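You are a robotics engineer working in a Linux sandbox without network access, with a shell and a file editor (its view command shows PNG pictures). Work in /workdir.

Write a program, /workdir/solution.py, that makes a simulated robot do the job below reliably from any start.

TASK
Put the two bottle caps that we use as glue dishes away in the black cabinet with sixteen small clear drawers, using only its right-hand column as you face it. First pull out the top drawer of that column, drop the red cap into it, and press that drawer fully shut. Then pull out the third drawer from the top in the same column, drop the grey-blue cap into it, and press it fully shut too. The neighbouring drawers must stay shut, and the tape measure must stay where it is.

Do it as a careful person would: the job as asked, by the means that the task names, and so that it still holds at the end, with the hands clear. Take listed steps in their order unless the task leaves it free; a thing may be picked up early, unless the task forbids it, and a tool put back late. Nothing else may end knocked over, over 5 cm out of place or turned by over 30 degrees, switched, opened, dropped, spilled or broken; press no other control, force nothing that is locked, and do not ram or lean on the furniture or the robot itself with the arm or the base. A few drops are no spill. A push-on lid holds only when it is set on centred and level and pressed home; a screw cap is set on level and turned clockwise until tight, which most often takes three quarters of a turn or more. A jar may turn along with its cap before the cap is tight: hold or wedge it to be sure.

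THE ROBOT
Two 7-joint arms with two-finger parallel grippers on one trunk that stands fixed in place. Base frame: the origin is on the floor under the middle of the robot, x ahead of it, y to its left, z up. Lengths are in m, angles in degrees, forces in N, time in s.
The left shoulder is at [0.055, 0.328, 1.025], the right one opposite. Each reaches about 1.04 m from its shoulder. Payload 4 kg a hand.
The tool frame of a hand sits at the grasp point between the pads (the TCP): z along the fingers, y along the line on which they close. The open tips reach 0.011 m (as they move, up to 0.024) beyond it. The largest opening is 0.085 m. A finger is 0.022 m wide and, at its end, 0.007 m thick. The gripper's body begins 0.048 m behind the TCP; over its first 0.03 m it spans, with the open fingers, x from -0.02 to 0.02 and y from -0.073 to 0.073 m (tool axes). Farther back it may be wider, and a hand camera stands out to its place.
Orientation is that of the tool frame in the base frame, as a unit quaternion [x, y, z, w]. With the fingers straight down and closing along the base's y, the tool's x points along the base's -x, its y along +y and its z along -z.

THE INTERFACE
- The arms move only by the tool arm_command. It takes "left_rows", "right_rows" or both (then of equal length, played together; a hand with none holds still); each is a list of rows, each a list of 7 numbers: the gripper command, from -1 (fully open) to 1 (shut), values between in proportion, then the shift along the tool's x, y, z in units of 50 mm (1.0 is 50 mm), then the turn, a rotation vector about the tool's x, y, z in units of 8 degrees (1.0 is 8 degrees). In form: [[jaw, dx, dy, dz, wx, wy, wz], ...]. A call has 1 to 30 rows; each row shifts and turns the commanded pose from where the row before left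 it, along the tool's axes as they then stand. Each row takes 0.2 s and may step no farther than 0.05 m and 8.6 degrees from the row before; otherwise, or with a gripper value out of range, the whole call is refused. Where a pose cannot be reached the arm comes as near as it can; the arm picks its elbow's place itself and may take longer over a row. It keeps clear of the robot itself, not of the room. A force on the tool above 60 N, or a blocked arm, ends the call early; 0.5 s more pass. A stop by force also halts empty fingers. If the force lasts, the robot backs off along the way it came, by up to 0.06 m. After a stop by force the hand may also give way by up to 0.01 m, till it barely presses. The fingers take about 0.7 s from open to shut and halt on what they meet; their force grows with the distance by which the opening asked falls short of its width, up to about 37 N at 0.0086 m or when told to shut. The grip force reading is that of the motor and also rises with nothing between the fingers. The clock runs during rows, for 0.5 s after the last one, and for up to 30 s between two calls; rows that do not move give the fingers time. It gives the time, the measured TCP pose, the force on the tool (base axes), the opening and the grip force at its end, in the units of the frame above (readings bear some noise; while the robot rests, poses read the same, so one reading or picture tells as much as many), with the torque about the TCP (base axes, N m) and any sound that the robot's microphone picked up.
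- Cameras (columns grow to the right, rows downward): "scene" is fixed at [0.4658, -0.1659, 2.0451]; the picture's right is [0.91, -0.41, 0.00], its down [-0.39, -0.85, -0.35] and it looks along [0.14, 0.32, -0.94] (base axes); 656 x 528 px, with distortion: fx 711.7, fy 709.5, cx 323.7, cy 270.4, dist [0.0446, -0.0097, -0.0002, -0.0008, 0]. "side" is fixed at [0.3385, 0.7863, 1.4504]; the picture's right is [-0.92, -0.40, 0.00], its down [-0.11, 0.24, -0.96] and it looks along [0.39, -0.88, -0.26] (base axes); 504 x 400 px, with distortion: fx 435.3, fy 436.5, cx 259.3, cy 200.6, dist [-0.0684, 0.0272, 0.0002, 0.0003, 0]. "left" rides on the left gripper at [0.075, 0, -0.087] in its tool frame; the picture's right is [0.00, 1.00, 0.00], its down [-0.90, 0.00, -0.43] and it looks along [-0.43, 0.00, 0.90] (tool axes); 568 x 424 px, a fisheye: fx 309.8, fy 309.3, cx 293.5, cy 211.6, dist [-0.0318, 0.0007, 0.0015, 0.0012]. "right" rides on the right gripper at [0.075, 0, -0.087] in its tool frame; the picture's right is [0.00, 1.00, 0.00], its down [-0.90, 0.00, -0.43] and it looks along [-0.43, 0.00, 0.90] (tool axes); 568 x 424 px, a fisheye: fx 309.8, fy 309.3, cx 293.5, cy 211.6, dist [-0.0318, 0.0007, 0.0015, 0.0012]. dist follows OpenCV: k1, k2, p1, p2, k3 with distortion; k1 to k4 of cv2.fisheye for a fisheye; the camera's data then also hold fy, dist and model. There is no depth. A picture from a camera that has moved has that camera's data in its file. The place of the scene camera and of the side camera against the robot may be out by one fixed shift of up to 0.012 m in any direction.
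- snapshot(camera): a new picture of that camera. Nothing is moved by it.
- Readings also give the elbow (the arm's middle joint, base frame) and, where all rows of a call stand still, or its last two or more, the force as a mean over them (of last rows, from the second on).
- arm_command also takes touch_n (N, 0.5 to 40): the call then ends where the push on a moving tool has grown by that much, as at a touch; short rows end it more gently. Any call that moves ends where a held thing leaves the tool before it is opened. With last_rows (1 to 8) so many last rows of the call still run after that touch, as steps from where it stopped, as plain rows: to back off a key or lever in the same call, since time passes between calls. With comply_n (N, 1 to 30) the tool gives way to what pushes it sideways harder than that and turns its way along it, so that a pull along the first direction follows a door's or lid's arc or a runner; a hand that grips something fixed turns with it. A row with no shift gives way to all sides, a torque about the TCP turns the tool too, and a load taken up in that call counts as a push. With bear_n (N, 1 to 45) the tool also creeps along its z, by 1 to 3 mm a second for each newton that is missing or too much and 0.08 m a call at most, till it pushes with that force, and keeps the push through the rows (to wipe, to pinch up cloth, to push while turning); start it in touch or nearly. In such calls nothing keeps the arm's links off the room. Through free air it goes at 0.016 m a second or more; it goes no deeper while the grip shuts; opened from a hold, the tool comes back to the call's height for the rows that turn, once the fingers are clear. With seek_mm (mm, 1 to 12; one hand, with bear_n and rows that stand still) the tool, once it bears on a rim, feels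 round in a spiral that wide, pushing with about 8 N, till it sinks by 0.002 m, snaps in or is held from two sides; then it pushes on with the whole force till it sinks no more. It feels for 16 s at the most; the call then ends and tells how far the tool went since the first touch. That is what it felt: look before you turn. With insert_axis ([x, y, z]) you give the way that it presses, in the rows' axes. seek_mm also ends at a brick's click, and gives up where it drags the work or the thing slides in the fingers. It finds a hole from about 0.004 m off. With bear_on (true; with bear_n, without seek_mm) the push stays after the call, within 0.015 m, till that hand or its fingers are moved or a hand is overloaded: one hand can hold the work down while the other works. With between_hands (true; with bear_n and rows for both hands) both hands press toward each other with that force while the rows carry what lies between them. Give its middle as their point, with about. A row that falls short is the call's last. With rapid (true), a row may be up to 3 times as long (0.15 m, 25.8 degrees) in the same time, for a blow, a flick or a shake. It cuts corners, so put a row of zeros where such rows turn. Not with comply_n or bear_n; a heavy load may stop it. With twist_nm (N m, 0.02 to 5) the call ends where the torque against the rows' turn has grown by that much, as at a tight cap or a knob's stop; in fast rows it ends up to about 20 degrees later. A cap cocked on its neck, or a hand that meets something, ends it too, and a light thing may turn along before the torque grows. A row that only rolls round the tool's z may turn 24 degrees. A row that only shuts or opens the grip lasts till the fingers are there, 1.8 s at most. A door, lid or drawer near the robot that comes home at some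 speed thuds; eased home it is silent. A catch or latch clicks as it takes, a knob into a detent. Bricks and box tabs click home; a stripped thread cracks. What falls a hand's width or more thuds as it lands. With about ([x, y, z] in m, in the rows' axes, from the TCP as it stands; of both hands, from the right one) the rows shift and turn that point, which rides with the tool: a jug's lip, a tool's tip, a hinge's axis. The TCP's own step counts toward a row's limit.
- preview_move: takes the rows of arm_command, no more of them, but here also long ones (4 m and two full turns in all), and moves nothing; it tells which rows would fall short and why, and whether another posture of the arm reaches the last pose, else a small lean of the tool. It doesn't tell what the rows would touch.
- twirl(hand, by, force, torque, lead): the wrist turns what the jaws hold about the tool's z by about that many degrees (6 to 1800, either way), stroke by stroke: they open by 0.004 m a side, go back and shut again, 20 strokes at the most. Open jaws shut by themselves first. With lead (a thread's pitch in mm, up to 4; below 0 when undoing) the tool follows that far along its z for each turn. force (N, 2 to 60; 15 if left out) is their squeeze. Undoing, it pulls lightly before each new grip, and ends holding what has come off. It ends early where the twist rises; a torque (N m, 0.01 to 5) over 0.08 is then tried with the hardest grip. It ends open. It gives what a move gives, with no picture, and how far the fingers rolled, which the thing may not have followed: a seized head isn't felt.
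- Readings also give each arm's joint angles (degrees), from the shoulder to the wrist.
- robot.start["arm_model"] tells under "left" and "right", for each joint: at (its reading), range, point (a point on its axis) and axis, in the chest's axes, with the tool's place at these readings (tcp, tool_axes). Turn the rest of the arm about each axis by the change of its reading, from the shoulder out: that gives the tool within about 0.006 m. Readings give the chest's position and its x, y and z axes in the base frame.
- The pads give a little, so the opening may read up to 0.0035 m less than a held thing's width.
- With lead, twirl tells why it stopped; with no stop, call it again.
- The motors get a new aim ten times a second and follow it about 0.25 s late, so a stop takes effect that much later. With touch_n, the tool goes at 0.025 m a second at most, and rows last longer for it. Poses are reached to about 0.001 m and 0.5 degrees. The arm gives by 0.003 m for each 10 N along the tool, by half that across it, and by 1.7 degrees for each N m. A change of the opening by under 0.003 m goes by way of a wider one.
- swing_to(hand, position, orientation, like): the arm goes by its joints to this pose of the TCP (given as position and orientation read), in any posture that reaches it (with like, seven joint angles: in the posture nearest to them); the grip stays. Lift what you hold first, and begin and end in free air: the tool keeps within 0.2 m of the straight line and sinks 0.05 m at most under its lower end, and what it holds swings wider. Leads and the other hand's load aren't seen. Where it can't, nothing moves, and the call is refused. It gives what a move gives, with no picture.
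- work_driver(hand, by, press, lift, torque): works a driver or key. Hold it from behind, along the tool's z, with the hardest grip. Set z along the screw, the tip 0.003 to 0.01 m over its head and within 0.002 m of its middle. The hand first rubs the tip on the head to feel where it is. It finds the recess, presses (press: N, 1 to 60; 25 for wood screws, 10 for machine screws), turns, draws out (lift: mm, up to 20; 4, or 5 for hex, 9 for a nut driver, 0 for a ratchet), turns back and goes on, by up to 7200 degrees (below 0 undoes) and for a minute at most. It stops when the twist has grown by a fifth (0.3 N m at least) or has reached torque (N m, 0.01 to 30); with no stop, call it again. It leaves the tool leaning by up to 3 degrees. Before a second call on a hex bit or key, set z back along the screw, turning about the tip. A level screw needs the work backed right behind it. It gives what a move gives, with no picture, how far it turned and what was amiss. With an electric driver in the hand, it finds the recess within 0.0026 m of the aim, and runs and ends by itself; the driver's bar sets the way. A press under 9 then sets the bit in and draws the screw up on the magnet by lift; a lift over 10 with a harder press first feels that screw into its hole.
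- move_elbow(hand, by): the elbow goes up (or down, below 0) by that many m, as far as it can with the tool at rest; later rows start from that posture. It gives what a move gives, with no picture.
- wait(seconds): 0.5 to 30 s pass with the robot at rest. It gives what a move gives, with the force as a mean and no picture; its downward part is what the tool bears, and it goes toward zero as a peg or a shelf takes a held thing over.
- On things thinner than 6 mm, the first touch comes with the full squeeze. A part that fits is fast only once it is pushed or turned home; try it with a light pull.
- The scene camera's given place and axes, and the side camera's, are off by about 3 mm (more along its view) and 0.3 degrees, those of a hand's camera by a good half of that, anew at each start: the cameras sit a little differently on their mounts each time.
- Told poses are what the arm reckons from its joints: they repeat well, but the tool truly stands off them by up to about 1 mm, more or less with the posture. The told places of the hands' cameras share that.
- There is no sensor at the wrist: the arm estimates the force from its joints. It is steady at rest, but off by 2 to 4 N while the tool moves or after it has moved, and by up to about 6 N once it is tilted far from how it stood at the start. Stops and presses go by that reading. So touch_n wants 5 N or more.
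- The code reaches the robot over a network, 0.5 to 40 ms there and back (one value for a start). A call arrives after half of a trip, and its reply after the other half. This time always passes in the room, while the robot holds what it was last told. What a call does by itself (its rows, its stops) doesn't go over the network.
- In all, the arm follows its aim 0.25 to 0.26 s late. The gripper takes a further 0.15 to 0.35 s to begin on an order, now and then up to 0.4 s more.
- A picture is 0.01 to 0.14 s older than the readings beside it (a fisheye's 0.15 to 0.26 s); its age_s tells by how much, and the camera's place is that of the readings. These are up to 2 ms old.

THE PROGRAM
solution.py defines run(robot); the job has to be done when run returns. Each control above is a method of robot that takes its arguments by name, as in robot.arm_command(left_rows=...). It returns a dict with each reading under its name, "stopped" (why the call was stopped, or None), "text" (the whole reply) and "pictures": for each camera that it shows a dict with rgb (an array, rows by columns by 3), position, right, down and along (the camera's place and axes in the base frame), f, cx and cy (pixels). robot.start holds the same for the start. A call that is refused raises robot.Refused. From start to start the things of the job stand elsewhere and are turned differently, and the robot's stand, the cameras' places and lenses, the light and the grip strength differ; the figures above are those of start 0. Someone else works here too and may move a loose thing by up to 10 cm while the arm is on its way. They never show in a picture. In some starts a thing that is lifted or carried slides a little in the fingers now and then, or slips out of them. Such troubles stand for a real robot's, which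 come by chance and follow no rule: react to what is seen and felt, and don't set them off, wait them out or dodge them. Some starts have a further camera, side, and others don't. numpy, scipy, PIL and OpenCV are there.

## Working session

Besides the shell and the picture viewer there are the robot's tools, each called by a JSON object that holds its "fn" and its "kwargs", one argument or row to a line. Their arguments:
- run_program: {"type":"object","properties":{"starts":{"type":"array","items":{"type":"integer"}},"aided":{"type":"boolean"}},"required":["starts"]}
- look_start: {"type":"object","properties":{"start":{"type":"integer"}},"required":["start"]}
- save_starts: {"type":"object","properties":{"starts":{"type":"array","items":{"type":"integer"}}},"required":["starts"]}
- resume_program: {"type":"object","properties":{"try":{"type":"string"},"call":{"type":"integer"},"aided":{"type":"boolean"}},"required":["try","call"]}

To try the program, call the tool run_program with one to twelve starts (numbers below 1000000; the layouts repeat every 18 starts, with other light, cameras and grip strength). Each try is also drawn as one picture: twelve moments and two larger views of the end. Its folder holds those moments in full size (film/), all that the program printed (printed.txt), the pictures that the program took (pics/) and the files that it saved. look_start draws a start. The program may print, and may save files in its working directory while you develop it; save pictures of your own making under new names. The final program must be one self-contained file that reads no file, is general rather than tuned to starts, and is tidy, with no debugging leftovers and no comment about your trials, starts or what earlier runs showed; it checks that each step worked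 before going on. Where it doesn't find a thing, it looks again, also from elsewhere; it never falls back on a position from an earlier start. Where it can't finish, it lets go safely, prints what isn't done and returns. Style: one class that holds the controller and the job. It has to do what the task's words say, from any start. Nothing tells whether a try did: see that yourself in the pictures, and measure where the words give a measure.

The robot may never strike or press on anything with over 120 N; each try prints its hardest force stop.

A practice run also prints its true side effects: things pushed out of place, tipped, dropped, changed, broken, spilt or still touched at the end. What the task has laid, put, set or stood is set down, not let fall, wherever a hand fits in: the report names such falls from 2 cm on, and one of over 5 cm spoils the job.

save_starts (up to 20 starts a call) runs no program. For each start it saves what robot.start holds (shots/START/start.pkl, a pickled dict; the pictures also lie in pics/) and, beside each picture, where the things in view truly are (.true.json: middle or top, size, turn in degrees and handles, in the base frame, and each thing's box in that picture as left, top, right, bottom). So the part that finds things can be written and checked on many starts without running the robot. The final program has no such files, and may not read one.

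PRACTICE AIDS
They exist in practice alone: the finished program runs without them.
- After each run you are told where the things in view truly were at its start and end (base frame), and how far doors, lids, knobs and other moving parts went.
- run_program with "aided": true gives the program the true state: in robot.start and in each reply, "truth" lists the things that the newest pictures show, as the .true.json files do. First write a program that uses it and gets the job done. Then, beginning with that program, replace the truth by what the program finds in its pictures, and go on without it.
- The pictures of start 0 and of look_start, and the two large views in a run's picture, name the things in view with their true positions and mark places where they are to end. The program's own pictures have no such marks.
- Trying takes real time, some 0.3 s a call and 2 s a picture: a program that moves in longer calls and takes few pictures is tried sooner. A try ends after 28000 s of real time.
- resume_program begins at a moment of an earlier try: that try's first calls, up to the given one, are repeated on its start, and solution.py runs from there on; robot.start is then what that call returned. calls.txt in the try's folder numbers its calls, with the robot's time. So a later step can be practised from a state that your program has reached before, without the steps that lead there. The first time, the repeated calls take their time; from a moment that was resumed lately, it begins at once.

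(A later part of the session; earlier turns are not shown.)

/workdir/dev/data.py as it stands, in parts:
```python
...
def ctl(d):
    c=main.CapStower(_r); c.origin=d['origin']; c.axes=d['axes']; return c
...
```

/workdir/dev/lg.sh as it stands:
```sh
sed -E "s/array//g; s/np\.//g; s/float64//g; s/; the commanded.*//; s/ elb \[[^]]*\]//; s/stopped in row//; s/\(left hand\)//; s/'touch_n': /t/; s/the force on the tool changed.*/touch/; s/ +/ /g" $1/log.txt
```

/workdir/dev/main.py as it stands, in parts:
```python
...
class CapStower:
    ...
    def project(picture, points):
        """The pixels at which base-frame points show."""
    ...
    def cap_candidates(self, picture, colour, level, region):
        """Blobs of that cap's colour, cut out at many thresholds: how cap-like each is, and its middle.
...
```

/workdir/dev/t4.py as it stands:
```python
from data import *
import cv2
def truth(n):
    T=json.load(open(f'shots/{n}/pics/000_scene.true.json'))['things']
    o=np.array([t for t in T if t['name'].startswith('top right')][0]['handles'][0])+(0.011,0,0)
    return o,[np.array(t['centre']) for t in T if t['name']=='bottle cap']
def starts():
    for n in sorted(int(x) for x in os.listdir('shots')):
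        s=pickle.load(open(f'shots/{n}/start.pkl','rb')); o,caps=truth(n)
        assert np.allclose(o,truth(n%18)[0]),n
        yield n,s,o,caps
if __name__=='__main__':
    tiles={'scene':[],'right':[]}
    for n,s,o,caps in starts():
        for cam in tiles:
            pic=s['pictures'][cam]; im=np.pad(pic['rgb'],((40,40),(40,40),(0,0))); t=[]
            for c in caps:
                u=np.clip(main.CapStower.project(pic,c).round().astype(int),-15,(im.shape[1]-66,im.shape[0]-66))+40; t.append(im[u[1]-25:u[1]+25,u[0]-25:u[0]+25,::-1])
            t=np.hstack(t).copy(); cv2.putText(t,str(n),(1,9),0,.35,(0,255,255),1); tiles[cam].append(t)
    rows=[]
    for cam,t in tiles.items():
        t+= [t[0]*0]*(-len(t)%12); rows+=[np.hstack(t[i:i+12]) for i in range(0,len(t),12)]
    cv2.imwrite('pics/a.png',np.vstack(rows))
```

```bash
cd /workdir && sh dev/lg.sh runs/010_start121 | tail -90 | cut -c1-210
```

```text
 457.4 note_things ['grey-blue'] -> True ({'grey-blue': ([0.3692, 0.3175, 0.8845])}, 'tape', ([0.5408, 0.0257, 0.9075]))
 457.4 line_up ['grey-blue'] -> True 
 458.6 mv [-0.1698 0.0942 -0.23 ] p30 y13 {t7} err [-11.3 -0.8 28.2] F [-1.1, -1.0, 0.2] w 0.0524 q [-50 -16 -52 145 -14 17 174] NOK None 
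 459.9 mv [-0.1647 0.0954 -0.23 ] p30 y13 {t6} err [-8. -2.1 17.9] F [-1.6, -1.3, 0.1] w 0.0524 q [-61 -14 -64 145 -14 14 174] NOK None 
 461.3 mv [-0.1647 0.0954 -0.259 ] p30 y13 {t6} err [-5.3 -2.2 41.9] F [-0.3, -1.3, -1.3] w 0.0524 q [-63 -11 -69 145 4 12 155] NOK None 
 462.6 mv [-0.1647 0.0954 -0.259 ] p30 y13 {t6} err [-3.3 -2.5 37.4] F [0.1, 0.5, -0.4] w 0.0524 q [-65 -8 -74 145 23 11 134] NOK None 
 462.6 press [6] -> False 
 464.3 mv [-0.2153 0.0835 -0.149 ] p30 y13 err [ 0.5 -0.1 0.5] F [-2.3, -1.3, -1.9] w 0.0524 q [-16 -25 -26 140 1 35 156] 
 464.3 grasp_cap [] -> False ('origin', ([0.528 , 0.2211, 1.1415]))
 466.9 mv [-0.27 -0.17 -0.013] p22 y-0 err [-0.1 -0.7 -1. ] F [-0.7, 0.0, 1.6] w 0.0852 q [-28 -21 -72 97 -4 75 135] 
 466.9 look 52 left
 466.9 note_things ['grey-blue'] -> True ({'grey-blue': ([0.3734, 0.3176, 0.8845])}, 'tape', ([0.5422, 0.024 , 0.9075]))
 466.9 plan_grasp ['grey-blue'] -> True ('room', (0.028150528331320313), 'way', ([ 0.5626, 0.1295, -1. ]))
 469.9 mv [-0.2112 0.0839 -0.149 ] p30 y13 err [ 0.3 -0.6 -1.6] F [-0.9, -1.8, 1.0] w 0.0524 q [-14 -24 -24 140 2 34 155] 
 469.9 look 53 left
 469.9 note_things ['grey-blue'] -> True ({'grey-blue': ([0.3703, 0.3211, 0.8845])}, 'tape', ([0.5422, 0.024 , 0.9075]))
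 473.1 mv [-0.1833 0.0945 -0.204 ] p30 y13 {t8} err [-1.9 -1.4 8.8] F [0.2, -1.0, -0.2] w 0.0524 q [-47 -18 -49 145 -15 19 176] NOK None 
 473.1 look 54 left
 473.1 note_things ['grey-blue'] -> True ({'grey-blue': ([0.3698, 0.3177, 0.8845])}, 'tape', ([0.5422, 0.024 , 0.9075]))
 473.1 line_up ['grey-blue'] -> True 
 474.4 mv [-0.1692 0.0945 -0.23 ] p30 y13 {t7} err [-10.7 -1.7 27.4] F [-1.1, -0.8, -0.9] w 0.0524 q [-51 -16 -54 145 -14 16 174] NOK None 
 475.8 mv [-0.1641 0.0957 -0.23 ] p30 y13 {t6} err [-8. -2. 17.] F [-2.1, -1.0, -0.8] w 0.052 q [-62 -14 -65 145 -13 13 173] NOK None 
 477.3 mv [-0.1641 0.0957 -0.259 ] p30 y13 {t6} err [-5.1 -2.1 40.7] F [-0.3, -0.8, -0.3] w 0.0524 q [-63 -10 -70 145 10 12 148] NOK None 
 478.6 mv [-0.1641 0.0957 -0.259 ] p30 y13 {t6} err [-3.1 -2.6 35.9] F [-1.7, -0.8, -1.3] w 0.0524 q [-66 -6 -76 145 33 12 124] NOK None 
 478.6 press [6] -> False 
 480.5 mv [-0.2147 0.084 -0.149 ] p30 y13 err [ 0.1 -0.3 0.3] F [-1.5, -0.2, -2.5] w 0.0524 q [-14 -25 -25 140 3 35 154] 
 480.5 grasp_cap [] -> False ('origin', ([0.528 , 0.2211, 1.1415]))
 483.1 mv [-0.27 -0.17 -0.013] p22 y-0 err [-0.2 -0.1 -0.4] F [-0.5, 0.2, 0.9] w 0.0852 q [-26 -20 -72 97 -2 74 133] 
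 483.1 look 55 left
 483.1 note_things ['grey-blue'] -> True ({'grey-blue': ([0.3738, 0.3168, 0.8845])}, 'tape', ([0.5419, 0.022 , 0.9075]))
 483.1 plan_grasp ['grey-blue'] -> True ('room', (0.02801224941551615), 'way', ([ 0.5629, 0.1282, -1. ]))
 486.3 mv [-0.2108 0.0832 -0.149 ] p30 y13 err [ 0.4 0.2 -1.7] F [-1.2, -0.9, 0.1] w 0.0524 q [-13 -24 -24 140 4 34 154] 
 486.3 look 56 left
 486.3 note_things ['grey-blue'] -> True ({'grey-blue': ([0.3698, 0.3233, 0.8845])}, 'tape', ([0.5419, 0.022 , 0.9075]))
 489.5 mv [-0.1838 0.0967 -0.204 ] p30 y13 {t8} err [-2.1 -3. 9.5] F [-0.8, -0.3, -0.8] w 0.0524 q [-46 -18 -47 145 -15 19 176] NOK None 
 489.5 look 57 left
 489.5 note_things ['grey-blue'] -> True ({'grey-blue': ([0.3702, 0.3179, 0.8845])}, 'tape', ([0.5419, 0.022 , 0.9075]))
 489.5 line_up ['grey-blue'] -> True 
 490.9 mv [-0.1688 0.0947 -0.23 ] p30 y13 {t7} err [-11.4 -0.6 28.5] F [-0.1, -1.0, -1.6] w 0.0524 q [-50 -16 -53 145 -13 17 174] NOK None 
 492.2 mv [-0.1637 0.0959 -0.23 ] p30 y13 {t6} err [-8.3 -1.7 17.3] F [-1.4, 0.4, -0.3] w 0.0524 q [-62 -14 -64 145 -14 14 174] NOK None 
 493.7 mv [-0.1637 0.0959 -0.259 ] p30 y13 {t6} err [-4.5 -1.8 40.7] F [-1.2, -0.9, -0.1] w 0.0524 q [-63 -10 -70 145 10 12 149] NOK None 
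 495.0 mv [-0.1637 0.0959 -0.259 ] p30 y13 {t6} err [-2.1 -2. 36.4] F [-0.1, -1.8, 0.8] w 0.0524 q [-67 -6 -77 145 30 13 128] NOK None 
 495.0 press [6] -> False 
 497.0 mv [-0.2144 0.0843 -0.149 ] p30 y13 err [-1.1 -1.4 -0.3] F [0.3, -1.3, 0.1] w 0.0524 q [-14 -26 -25 141 2 34 155] 
 497.0 grasp_cap [] -> False ('origin', ([0.528 , 0.2211, 1.1415]))
 499.7 mv [-0.27 -0.17 -0.013] p22 y-0 err [ 1.5 0.1 -0.3] F [-0.6, 0.8, 0.4] w 0.0852 q [-26 -20 -72 97 -2 74 132] 
 499.7 look 58 left
 499.7 note_things ['grey-blue'] -> True ({'grey-blue': ([0.3724, 0.3184, 0.8845])}, 'tape', ([0.5408, 0.0253, 0.9075]))
 499.7 plan_grasp ['grey-blue'] -> True ('room', (0.028886761486393308), 'way', ([ 0.5623, 0.1309, -1. ]))
 503.1 mv [-0.2121 0.0845 -0.149 ] p30 y13 err [ 0.5 0.1 -0.6] F [-1.0, -0.5, -2.2] w 0.0524 q [-14 -24 -25 140 4 34 153] 
 503.1 look 59 left
 503.1 note_things ['grey-blue'] -> True ({'grey-blue': ([0.3712, 0.3196, 0.8845])}, 'tape', ([0.5408, 0.0253, 0.9075]))
 506.3 mv [-0.1825 0.0929 -0.204 ] p30 y13 {t8} err [-1.6 -1.4 6.1] F [-2.5, -1.4, 0.4] w 0.0524 q [-48 -18 -50 145 -15 18 175] NOK None 
 506.3 look 60 left
 506.3 note_things ['grey-blue'] -> True ({'grey-blue': ([0.3681, 0.3175, 0.8845])}, 'tape', ([0.5408, 0.0253, 0.9075]))
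 506.3 line_up ['grey-blue'] -> True 
 507.4 mv [-0.1709 0.0942 -0.23 ] p30 y13 {t7} err [-10.4 -1.8 28.2] F [-1.6, -1.6, 0.2] w 0.0524 q [-49 -16 -52 145 -14 17 174] NOK None 
 508.7 mv [-0.1659 0.0954 -0.23 ] p30 y13 {t6} err [-7.3 -2.9 18.4] F [-1.4, -0.2, 0.1] w 0.0524 q [-60 -14 -63 145 -14 14 174] NOK None 
 510.0 mv [-0.1659 0.0954 -0.259 ] p30 y13 {t6} err [-5.1 -2.7 43. ] F [-0.7, -0.6, 0.5] w 0.0524 q [-63 -12 -67 145 -7 12 166] NOK None 
 511.3 mv [-0.1659 0.0954 -0.259 ] p30 y13 {t6} err [-2.7 -2.5 38.8] F [-1.1, -0.9, 0.2] w 0.0524 q [-63 -8 -71 145 16 12 143] NOK None 
 511.3 press [6] -> False 
 513.0 mv [-0.2165 0.0836 -0.149 ] p30 y13 err [-0.5 -1. 0.2] F [-1.2, -1.2, -0.6] w 0.0524 q [-14 -25 -25 140 2 35 154] 
 513.0 grasp_cap [] -> False ('origin', ([0.528 , 0.2211, 1.1415]))
 515.6 mv [-0.27 -0.17 -0.013] p22 y-0 err [-0.7 -0.3 -1.1] F [-0.7, -1.8, 1.2] w 0.0852 q [-26 -21 -71 97 -3 74 134] 
 515.6 look 61 left
 515.6 note_things ['grey-blue'] -> True ({'grey-blue': ([0.3737, 0.3178, 0.8845])}, 'tape', ([0.5418, 0.0232, 0.9075]))
 515.6 plan_grasp ['grey-blue'] -> True ('room', (0.027899251372227294), 'way', ([ 0.5626, 0.1298, -1. ]))
 518.9 mv [-0.2109 0.084 -0.149 ] p30 y13 err [-0.1 -0.5 -0.9] F [-1.0, -1.7, -0.2] w 0.0524 q [-14 -24 -25 140 3 34 154] 
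 518.9 look 62 left
 518.9 note_things ['grey-blue'] -> True ({'grey-blue': ([0.3717, 0.3216, 0.8845])}, 'tape', ([0.5418, 0.0232, 0.9075]))
 522.2 mv [-0.1819 0.095 -0.204 ] p30 y13 {t8} err [-0.6 -0.4 5.7] F [-0.3, -2.3, -1.1] w 0.052 q [-48 -17 -50 145 -15 18 176] NOK None 
 522.2 look 63 left
 522.2 note_things ['grey-blue'] -> True ({'grey-blue': ([0.3685, 0.3182, 0.8845])}, 'tape', ([0.5418, 0.0232, 0.9075]))
 522.2 line_up ['grey-blue'] -> True 
 523.3 mv [-0.1705 0.095 -0.23 ] p30 y13 {t7} err [-9.5 -1.3 28.1] F [-1.8, -1.6, -2.2] w 0.0524 q [-51 -16 -54 145 -14 17 174] NOK None 
 524.6 mv [-0.1654 0.0962 -0.23 ] p30 y13 {t6} err [-6. -1.5 18.3] F [-1.3, -1.6, -2.1] w 0.0524 q [-62 -14 -64 145 -14 14 175] NOK None 
 525.9 mv [-0.1654 0.0962 -0.259 ] p30 y13 {t6} err [-4.5 -2. 41.9] F [-0.6, -2.0, -1.5] w 0.0524 q [-63 -11 -68 145 -1 12 161] NOK None 
 527.2 mv [-0.1654 0.0962 -0.259 ] p30 y13 {t6} err [-1.8 -2.4 37.5] F [-1.0, -0.4, -0.5] w 0.0524 q [-67 -8 -75 145 21 12 137] NOK None 
 527.2 press [6] -> False 
 529.0 mv [-0.216 0.0845 -0.149 ] p30 y13 err [-1.2 -0.5 0.4] F [-0.8, -0.8, -1.1] w 0.0524 q [-13 -25 -24 141 4 35 152] 
 529.0 grasp_cap [] -> False ('origin', ([0.528 , 0.2211, 1.1415]))
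 530.3 set_fingers [0.0604] -> None (0.0604, 0.0)
 532.8 mv [-0.2416 0.0785 -0.1054] p30 y13 {t10} err [ 0.7 0.6 -0.1] F [0.8, 0.1, -1.8] w 0.0604 q [ -6 -32 -19 135 3 49 152] 
 534.3 mv [-0.1806 0. -0.139 ] p45 y-0 err [-0.4 -0.5 1.9] F [-1.0, -1.1, -1.5] w 0.0725 q [-20 -28 -46 145 4 15 146] 
 541.5 mv [-0.0286 0. -0.139 ] p45 y0 {t10} err [ 1. -0.6 0.1] F [-2.2, -2.2, 0.7] w 0.0725 q [ -94 -12 -106 130 16 3 147] 
 543.7 mv [ 0.0004 0. -0.139 ] p45 y0 {t10} err [-19.7 -0.8 -0.3] F [-1.6, -2.0, 0.6] w 0.0727 q [-100 -11 -112 129 16 3 148] NOK 8 : touch
 543.7 press [10] -> True 
 544.8 mv [-0.0553 0. -0.139 ] p45 y-0 err [ 0.7 -0.7 0.2] F [-0.1, -1.0, 0.4] w 0.0725 q [-75 -13 -90 134 17 4 144] 
 544.8 shut_drawer [2] -> None 
 547.4 mv [-0.24 -0.03 0.03] p45 y-0 err [ 0.1 -1.5 -0.2] F [-3.7, -2.5, -0.8] w 0.0852 q [ -5 -41 -31 117 -1 58 153] 
```

```bash
cd /workdir && cat dev/data.py; python3 - <<'E'
import pickle,numpy as np
s=pickle.load(open('shots/0/start.pkl','rb'))
m=s['arm_model']['left']
for k in m: print(k, np.round(m[k],4).tolist())
P=np.array(m['point']);a=np.linalg.norm(P[3]-P[1]);b=np.linalg.norm(P[5]-P[3])
print(a,b,np.linalg.norm(P[5]-P[1]),np.linalg.norm(m['tcp']-P[5]))
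for q in (89.8,130,135,138,140,142,145): print(q,np.sqrt(a*a+b*b+2*a*b*np.cos(np.radians(q))))
E
grep -n "left the tool" runs/010_start108/log.txt | cut -c1-400; sh dev/lg.sh runs/010_start108 | grep -n -B4 -A8 "left the" | cut -c1-230 | tail -40
```

```text
import sys,re,json,glob,pickle,os,numpy as np
sys.path.insert(0,'dev'); import main
class R: pass
_r=R(); _r.start=pickle.load(open('shots/0/start.pkl','rb'))
def ctl(d):
    c=main.CapStower(_r); c.origin=d['origin']; c.axes=d['axes']; return c
def nums(t): return [float(x) for x in re.findall(r'-?\d+\.?\d*(?:e-?\d+)?',t)]
def items(pattern='runs/0*'):
    """(file, data, colour, base position, level) of the cap sought in each picture"""
    for run in sorted(glob.glob(pattern)):
        if not os.path.exists(run+'/log.txt'): continue
        L=open(run+'/log.txt').read().split('\n'); seq=[]
        for i,l in enumerate(L):
            m=re.match(r'\s*[\d.]+ look (\d+)',l)
            if not m: continue
            f=glob.glob(f'{run}/{int(m.group(1)):02d}_*.pkl')[0]
            if 'note_things' in L[i+1]:
                c=re.search(r"\['(.*?)'\]",L[i+1]).group(1); p=re.search(r"'%s': array\(\[(.*?)\]"%c,L[i+1])
                seq.append([f,c,np.array(nums(p.group(1))) if p else None])
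        for i,(f,c,p) in enumerate(seq):
            if p is None: p=next((q for _,k,q in seq[i:] if k==c and q is not None),None)
            if p is not None: yield f,pickle.load(open(f,'rb')),c,p
at [-107.58, -17.49, -80.61, 89.81, -17.13, 92.99, -153.48]
range [[-175.0, 175.0], [-126.0, 126.0], [-175.0, 175.0], [2.0, 145.0], [-175.0, 175.0], [-117.0, 117.0], [-175.0, 175.0]]
point [[0.06, 0.33, -0.1284], [0.0549, 0.3284, 0.0], [0.0679, 0.2662, 0.2007], [0.0898, 0.2005, 0.3994], [0.2789, 0.2879, 0.4084], [0.3737, 0.3349, 0.4139], [0.3736, 0.3351, 0.2465]]
axis [[0.0, 0.0, -1.0], [-0.9533, -0.302, 0.0], [0.0907, -0.2865, 0.9538], [-0.4396, 0.8478, 0.2965], [0.8939, 0.4453, 0.0522], [-0.446, 0.895, 0.0025], [-0.0011, 0.0023, -1.0]]
80:  97.4   mv [-0.1399  0.0123 -0.1498] p42 y11  err [ 0.1 -0.3  2.2] F [-1.0, -1.2, -0.2] w 0.0 q [ -4  45 -60  88  86  65  89] elb [0.35 0.36 1.33] NOK stopped in row 4 (left hand): the held thing left the tool; the commanded pose is now the  ['heard: thud']
81:  98.1   mv [-0.1399  0.0123 -0.1498] p42 y11 {'touch_n': 10} err [ 0.1 -0.3  2.1] F [-1.1, -2.1, 0.2] w 0.0 q [ -4  45 -60  88  86  65  89] elb [0.35 0.36 1.33] NOK stopped in row 1 (left hand): the held thing left the tool; the commanded pose is now the  
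76- 95.3 mv [-0.1436 -0.0851 -0.1504] p47 y-8 err [ 0.8 0.1 -0.4] F [1.5, -1.2, -0.5] w 0.0303 q [ -1 47 -61 92 96 55 91] 
77- 95.3 grasp_cap [] -> True ('origin', ([0.8289, 0.1242, 1.142 ]))
78- 95.3 plan_grasp ['red'] -> True ('room', (0.02457716650485723), 'way', ([ 0.8835, 0.1738, -1. ]))
79- 95.3 PLACE red -0.05 0.03 True
80: 97.4 mv [-0.1399 0.0123 -0.1498] p42 y11 err [ 0.1 -0.3 2.2] F [-1.0, -1.2, -0.2] w 0.0 q [ -4 45 -60 88 86 65 89] NOK 4 : the held thing left the tool
81: 98.1 mv [-0.1399 0.0123 -0.1498] p42 y11 {t10} err [ 0.1 -0.3 2.1] F [-1.1, -2.1, 0.2] w 0.0 q [ -4 45 -60 88 86 65 89] NOK 1 : the held thing left the tool
82- 99.6 set_fingers [0.008] -> None (0.0081, 0.1)
83- 102.3 mv [-0.1724 0.0053 -0.1104] p42 y11 {t10} err [-0.3 0.2 0.4] F [-0.9, -2.3, 1.2] w 0.0081 q [ -4 40 -62 90 81 68 90] 
84- 104.1 mv [-0.1806 0. 0.007 ] p45 y-0 err [ 0.3 -0.2 -0.7] F [1.3, -2.8, 1.0] w 0.0725 q [-14 32 -73 84 72 66 111] 
85- 112.1 mv [-0.0286 0. 0.007 ] p45 y-0 {t10} err [-0.8 0.6 1.5] F [-1.3, -1.8, 1.1] w 0.0725 q [ -2 48 -67 52 77 69 131] 
86- 114.4 mv [0.0004 0. 0.007 ] p45 y-0 {t10} err [-20.3 -0.5 2.1] F [-3.5, -2.4, 0.1] w 0.0722 q [ 0 49 -66 49 77 69 133] NOK 9 : touch
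87- 114.4 press [10] -> True 
88- 115.7 mv [-0.0559 0. 0.007 ] p45 y-0 err [ 1. 1.2 -0.3] F [-0.3, -2.3, 1.0] w 0.0722 q [ -4 45 -66 59 76 68 126] 
89- 115.7 shut_drawer [0] -> None Traceback (most recent call last):
  File "<stdin>", line 4, in <module>
    return _wrapfunc(a, 'round', decimals=decimals, out=out)
    return _wrapit(obj, method, *args, **kwds)
    result = getattr(arr, method)(*args, **kwds)
numpy._core._exceptions._UFuncOutputCastingError: Cannot cast ufunc 'multiply' output from dtype('float64') to dtype('bool') with casting rule 'same_kind'
```

```bash
cd /workdir && sh dev/lg.sh runs/010_start132 | grep -E "NOK|PLACE|False|bring" | grep -v "{t[67]}.*touch" | cut -c1-190; echo; sh dev/lg.sh runs/010_start121 | grep -E "NOK|PLACE|False|bring" | grep -v "{t[67]}.*touch" | head -20| cut -c1-190; grep -h "left the tool" runs/00*/log.txt | cut -c1-260; tail -12 runs/010_start108/calls.txt | cut -c1-300
```

```text
 29.8 press [7] -> False 
 30.5 pinch_tab [0] -> False 
 59.8 PLACE red -0.035 -0.1 True
 92.5 PLACE red -0.05 0.03 True
 124.5 PLACE red -0.04 -0.33 True
 153.2 PLACE red -0.25 -0.35 True
 206.8 mv [0.0004 0. 0.007 ] p45 y-0 {t10} err [-20. -0.2 -0.2] F [-5.4, 1.0, 1.9] w 0.0726 q [-112 -24 -137 79 10 44 142] NOK 8 : touch
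 223.4 PLACE grey-blue -0.055 0.0 True
 249.6 plan_grasp ['grey-blue'] -> False None
 249.6 line_up ['grey-blue'] -> False 
 253.6 seen_in_drawer ['grey-blue', 2] -> False 
 265.9 mv [ 0.0004 0. -0.139 ] p45 y0 {t10} err [-20. -0.8 -0.2] F [-5.1, -0.2, 1.5] w 0.0726 q [-110 -34 -134 96 5 21 139] NOK 9 : touch
 307.7 bring_into_the_open ['grey-blue', 2] -> None 
 324.4 PLACE grey-blue -0.06 -0.085 True
 356.7 PLACE grey-blue -0.125 -0.01 True
 390.1 PLACE grey-blue -0.15 0.1 True
 446.8 mv [ 0.0004 0. -0.139 ] p45 y0 {t10} err [-20. 0.1 -0.9] F [-4.2, -0.6, 0.3] w 0.0726 q [-115 -31 -142 97 21 21 124] NOK 9 : touch

 26.7 press [7] -> False 
 27.4 pinch_tab [0] -> False 
 59.0 PLACE red -0.035 -0.1 True
 89.4 grasp_cap [] -> False ('origin', ([0.5293, 0.2224, 1.1427]))
 105.1 PLACE red -0.05 0.03 True
 137.7 PLACE red -0.04 -0.33 True
 165.6 PLACE red -0.25 -0.35 True
 194.6 mv [-0.098 -0.125 0.0715] p18 y-5 err [-52.5 -76.6 -76.5] F [-0.7, -0.5, 1.8] w 0.0 q [ -83 -14 -118 84 -5 73 157] NOK 10 : the held thing left the tool
 202.5 seen_in_drawer ['red', 0] -> False 
 202.5 deliver ['red', 0] -> False 
 244.6 mv [0.0004 0. 0.007 ] p45 y0 {t10} err [-20.9 1. 0.8] F [-3.3, -0.7, -1.6] w 0.0725 q [ -98 10 -128 109 42 42 129] NOK 8 : touch
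 260.9 PLACE grey-blue -0.055 0.0 True
 288.2 plan_grasp ['grey-blue'] -> False None
 288.2 line_up ['grey-blue'] -> False 
 292.2 seen_in_drawer ['grey-blue', 2] -> False 
 305.0 mv [ 0.0004 0. -0.139 ] p45 y0 {t10} err [-19.5 -1.8 0.9] F [-2.8, 0.4, -0.5] w 0.0725 q [-108 -8 -124 129 54 7 110] NOK 9 : touch
 347.3 bring_into_the_open ['grey-blue', 2] -> None 
 362.2 PLACE grey-blue -0.06 -0.085 True
 393.3 PLACE grey-blue -0.125 -0.01 True
 397.4 mv [-0.1499 -0.0127 -0.2284] p47 y6 {t6} err [-79.3 -10.2 75.3] F [-1.0, -0.3, 1.0] w 0.0304 q [ -3 -18 -66 145 50 36 69] NOK None 
  26.8   mv [-0.0225 -0.0002  0.007 ] p45 y-0  err [ 5.3 -0.2 -0.5] F [-0.8, -0.1, -0.9] w 0.0676 q [ 96 -17  53 112  55  52 114] NOK stopped in row 1 (left hand): the held thing left the tool; the commanded pose is now the  
  51.8   mv [-0.1203 -0.2566 -0.1493] p18 y-11  err [-0.2 -0.6  0.6] F [-0.5, -2.0, 1.8] w 0.0 q [ 27  51 -62  62  60  82 111] elb [0.35 0.19 1.29] NOK stopped in row 5 (left hand): the held thing left the tool; the commanded pose is now the  
  55.5   mv [-0.078  0.     0.011] p18 y-0 {'touch_n': 6} err [ 0.7  0.6 16.7] F [0.9, -0.7, 1.8] w 0.0 q [ 41  30  26  48  -6  87 159] elb [0.22 0.2  1.39] NOK stopped in row 4 (left hand): the held thing left the tool; the commanded pose is now the  
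  52.8   mv [-0.098  -0.125   0.0715] p30 y-5  err [-37.2 -12.2 -47.3] F [-0.9, 0.9, -2.2] w 0.0 q [  8  46 -77  47  70  94 131] elb [0.35 0.3  1.32] NOK stopped in row 10 (left hand): the held thing left the tool; the commanded pose is now the ['heard: thud']
  74.4   mv [-0.1784 -0.1553 -0.1493] p18 y5  err [ 0.6 -0.8  1.1] F [-1.0, 0.7, -2.8] w 0.0 q [  7  54 -73  67  68  86 106] elb [0.39 0.3  1.28] NOK stopped in row 5 (left hand): the held thing left the tool; the commanded pose is now the  
50 93.4 s arm_command
51 95.3 s arm_command
52 97.4 s arm_command
53 98.1 s arm_command
54 99.6 s arm_command
55 102.3 s arm_command
56 104.1 s arm_command
57 111.4 s arm_command
58 112.1 s arm_command
59 114.4 s arm_command
60 115.7 s arm_command
61 118.3 s arm_command
```

```bash
cd /workdir && python3 - <<'E'
import pickle,numpy as np
s=pickle.load(open('shots/0/start.pkl','rb'))
m=s['arm_model']['left']
P=np.array(m['point']);a=np.linalg.norm(P[3]-P[1]);b=np.linalg.norm(P[5]-P[3])
print(list(m),a,b,np.linalg.norm(P[5]-P[1]),np.linalg.norm(m['tcp']-P[5]))
for q in (89.8,130,135,138,140,142,145): print(q,np.sqrt(a*a+b*b+2*a*b*np.cos(np.radians(q))))
E
sh dev/lg.sh runs/010_start121 | awk '$1>72 && $1<93' | cut -c1-200; cat dev/t5.py
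```

```text
['at', 'range', 'point', 'axis', 'slides', 'tcp', 'tool_axes'] 0.4208286824825513 0.3144404872149895 0.5224833968653932 0.30950072697814457
89.8 0.5262066180864198
130 0.3253538360991816
135 0.2980486132113793
138 0.28159450616649595
140 0.2706197622422675
142 0.25965678566584294
145 0.2432695375326757
 73.0 mv [-0.27 -0.17 -0.013] p22 y-0 err [ 0.2 0.5 -0.3] F [-0.9, -1.6, -0.7] w 0.0852 q [-26 -21 -70 97 -4 74 135] 
 73.0 look 7 left
 73.0 note_things ['red'] -> True ({'grey-blue': ([0.2659, 0.0734, 0.8857]), 'red': ([0.4923, 0.1256, 0.8857])}, 'tape', ([0.5357, 0.0276, 0.9087]))
 73.0 plan_grasp ['red'] -> True ('room', (0.023576531656321197), 'way', ([ 0.9004, 0. , -1. ]))
 75.7 mv [-0.129 -0.0967 -0.1498] p42 y0 err [-1.6 -0.3 -0.4] F [0.6, -2.8, 0.3] w 0.0524 q [-54 -24 -87 130 5 18 135] 
 75.7 look 8 left
 75.7 note_things ['red'] -> True ({'grey-blue': ([0.2659, 0.0734, 0.8857]), 'red': ([0.4942, 0.1229, 0.8857])}, 'tape', ([0.5357, 0.0276, 0.9087]))
 79.4 mv [-0.0775 -0.0994 -0.2048] p42 y0 {t8} err [ 0.5 0.3 -0.3] F [-0.5, -2.3, 0.0] w 0.0524 q [ -86 -27 -114 131 4 3 138] 
 79.4 look 9 left
 79.4 note_things ['red'] -> True ({'grey-blue': ([0.2659, 0.0734, 0.8857]), 'red': ([0.4873, 0.1195, 0.8857])}, 'tape', ([0.5357, 0.0276, 0.9087]))
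 79.4 line_up ['red'] -> True 
 81.5 mv [-0.061 -0.1028 -0.2308] p42 y0 {t7} err [-0. -0.2 0.2] F [-2.4, -1.8, -0.9] w 0.0524 q [ -95 -30 -122 131 4 -3 137] 
 83.7 mv [-0.0529 -0.1028 -0.2598] p42 y-0 {t6} err [-4.5 0.3 19.5] F [-3.2, -0.4, -0.5] w 0.0524 q [ -97 -32 -124 131 4 -5 136] NOK 8 : touch
 83.7 press [6] -> True 
 84.4 mv [-0.0529 -0.1028 -0.2358] p42 y0 err [-0.5 -1.3 -0.1] F [-2.6, -1.9, -0.9] w 0.0524 q [ -97 -32 -123 130 4 -4 136] 
 86.1 set_fingers [0.0] -> None (0.0, 17.2)
 87.7 set_fingers [0.052] -> None (0.0524, 0.1)
 89.4 mv [-0.1339 -0.1028 -0.1498] p42 y0 err [-0.3 0.6 -0.8] F [-1.0, -3.3, -0.7] w 0.0524 q [-53 -24 -88 130 8 17 132] 
 89.4 grasp_cap [] -> False ('origin', ([0.5293, 0.2224, 1.1427]))
 91.4 mv [-0.27 -0.17 -0.013] p22 y-0 err [-0.2 0.2 0. ] F [-3.7, 0.0, -1.0] w 0.0852 q [-25 -18 -72 97 -1 74 132] 
 91.4 look 10 left
 91.4 note_things ['red'] -> True ({'grey-blue': ([0.2642, 0.0745, 0.8857]), 'red': ([0.4462, 0.0951, 0.8857])}, 'tape', ([0.5298, 0.0286, 0.9087]))
 91.4 plan_grasp ['red'] -> True ('room', (0.03004510691396426), 'way', ([ 0., 0., -1.]))
from data import *
from t4 import starts
from multiprocessing import Pool
def alter(pic,gain,cast):
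    pic=dict(pic); pic['rgb']=np.clip(pic['rgb']*np.array(cast)*gain,0,255).astype(np.uint8); return pic
def ev(a):
    name,pic,d,col,p=a; c=ctl(d); q=c.from_base(p); good=0; err=np.nan; bad=(0,None)
    for ag,m in c.cap_candidates(pic,col,main.TABLE,main.WORKTOP):
        e=np.linalg.norm((m-q)[:2])
        if e<0.025:
            if ag>good: good,err=ag,e
        elif ag>bad[0]: bad=(ag,main.CapStower.project(pic,c.origin+c.axes@m).round())
    return name,col,good,err,bad
if __name__=='__main__':
    mode=sys.argv[1]; J=[]
    if mode=='starts':
        for n,s,o,caps in starts():
            for cam in('scene','right'):
                for col,p in zip(('red','grey-blue'),caps):
                    T=json.load(open(f'shots/{n}/pics/000_{cam}.true.json'))['things']
                    if any(t['name']=='bottle cap' and np.allclose(t['centre'],p) for t in T): J.append((f'{n}{cam[0]}',s['pictures'][cam],dict(origin=o,axes=np.eye(3)),col,p))
    else:
        g=float(sys.argv[2]); cast=eval(sys.argv[3])
        for f,d,col,p in items(sys.argv[4] if len(sys.argv)>4 else 'runs/0*'): J.append((f[9:].replace('start','').replace('_search_cap.pkl','s').replace('_line_up.pkl','l'),alter(d['pic'],g,cast),d,col,p))
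    with Pool(2) as P: Rr=P.map(ev,J)
    for col in('red','grey-blue'):
        r=[x for x in Rr if x[1]==col]; g=np.array([x[2] for x in r])
        print(col,len(r),'agreement pct 5/50',np.percentile(g,(5,50)).round(2),'err95 %.1f'%(1000*np.nanpercentile([x[3] for x in r],95)),'MISS',' '.join(f'{x[0]}:{x[2]:.2f}' for x in r if x[2]<=.85))
        print('   false',' '.join(f'{x[0]}:{x[4][0]:.2f}{x[4][1]}' for x in sorted(r,key=lambda x:-x[4][0])[:6] if x[4][0]>0))
```

```bash
cd /workdir && cat > dev/show.py <<'E'
from data import *
import cv2
# show.py out.png colour files...
out,col=sys.argv[1:3]; ims=[]
for f in sys.argv[3:]:
    d=pickle.load(open(f,'rb')); c=ctl(d); im=d['pic']['rgb'].copy()
    cands=list(c.cap_candidates(d['pic'],col,main.TABLE,main.WORKTOP))
    print(f,[(round(a,2),np.round(c.origin+c.axes@m,4).tolist()) for a,m in sorted(cands,key=lambda x:-x[0])[:3]])
    if cands:
        a,m=max(cands,key=lambda x:x[0]); px=c.project(d['pic'],c.origin+(m+c.cap_shapes[0])@c.axes.T)
        cv2.polylines(im,[cv2.convexHull(np.int32(px*16))],True,(0,255,0),1,cv2.LINE_AA,4)
    ims.append(im)
while len(ims)%2: ims.append(ims[0]*0)
cv2.imwrite(out,np.vstack([np.hstack(ims[i:i+2]) for i in range(0,len(ims),2)])[...,::-1])
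E
python3 dev/show.py pics/a.png red runs/010_start121/0[789]_*.pkl runs/010_start121/10_*.pkl; grep -n -i -E "moved|someone" runs/010_start121/*.txt | cut -c1-200 | head
```

```text
runs/010_start121/07_search_cap.pkl [(np.float64(0.96), [0.4923, 0.1256, 0.8857]), (np.float64(0.95), [0.4925, 0.1257, 0.8857]), (np.float64(0.9), [0.4924, 0.1256, 0.8857])]
runs/010_start121/08_line_up.pkl [(np.float64(0.95), [0.4942, 0.1229, 0.8857]), (np.float64(0.95), [0.494, 0.1229, 0.8857]), (np.float64(0.94), [0.4939, 0.1229, 0.8857])]
runs/010_start121/09_line_up.pkl [(np.float64(0.94), [0.4873, 0.1195, 0.8857]), (np.float64(0.94), [0.4873, 0.1195, 0.8857]), (np.float64(0.93), [0.4873, 0.1196, 0.8857])]
runs/010_start121/10_search_cap.pkl [(np.float64(0.97), [0.4462, 0.0951, 0.8857]), (np.float64(0.94), [0.4464, 0.0953, 0.8857]), (np.float64(0.92), [0.4461, 0.0952, 0.8857])]
```

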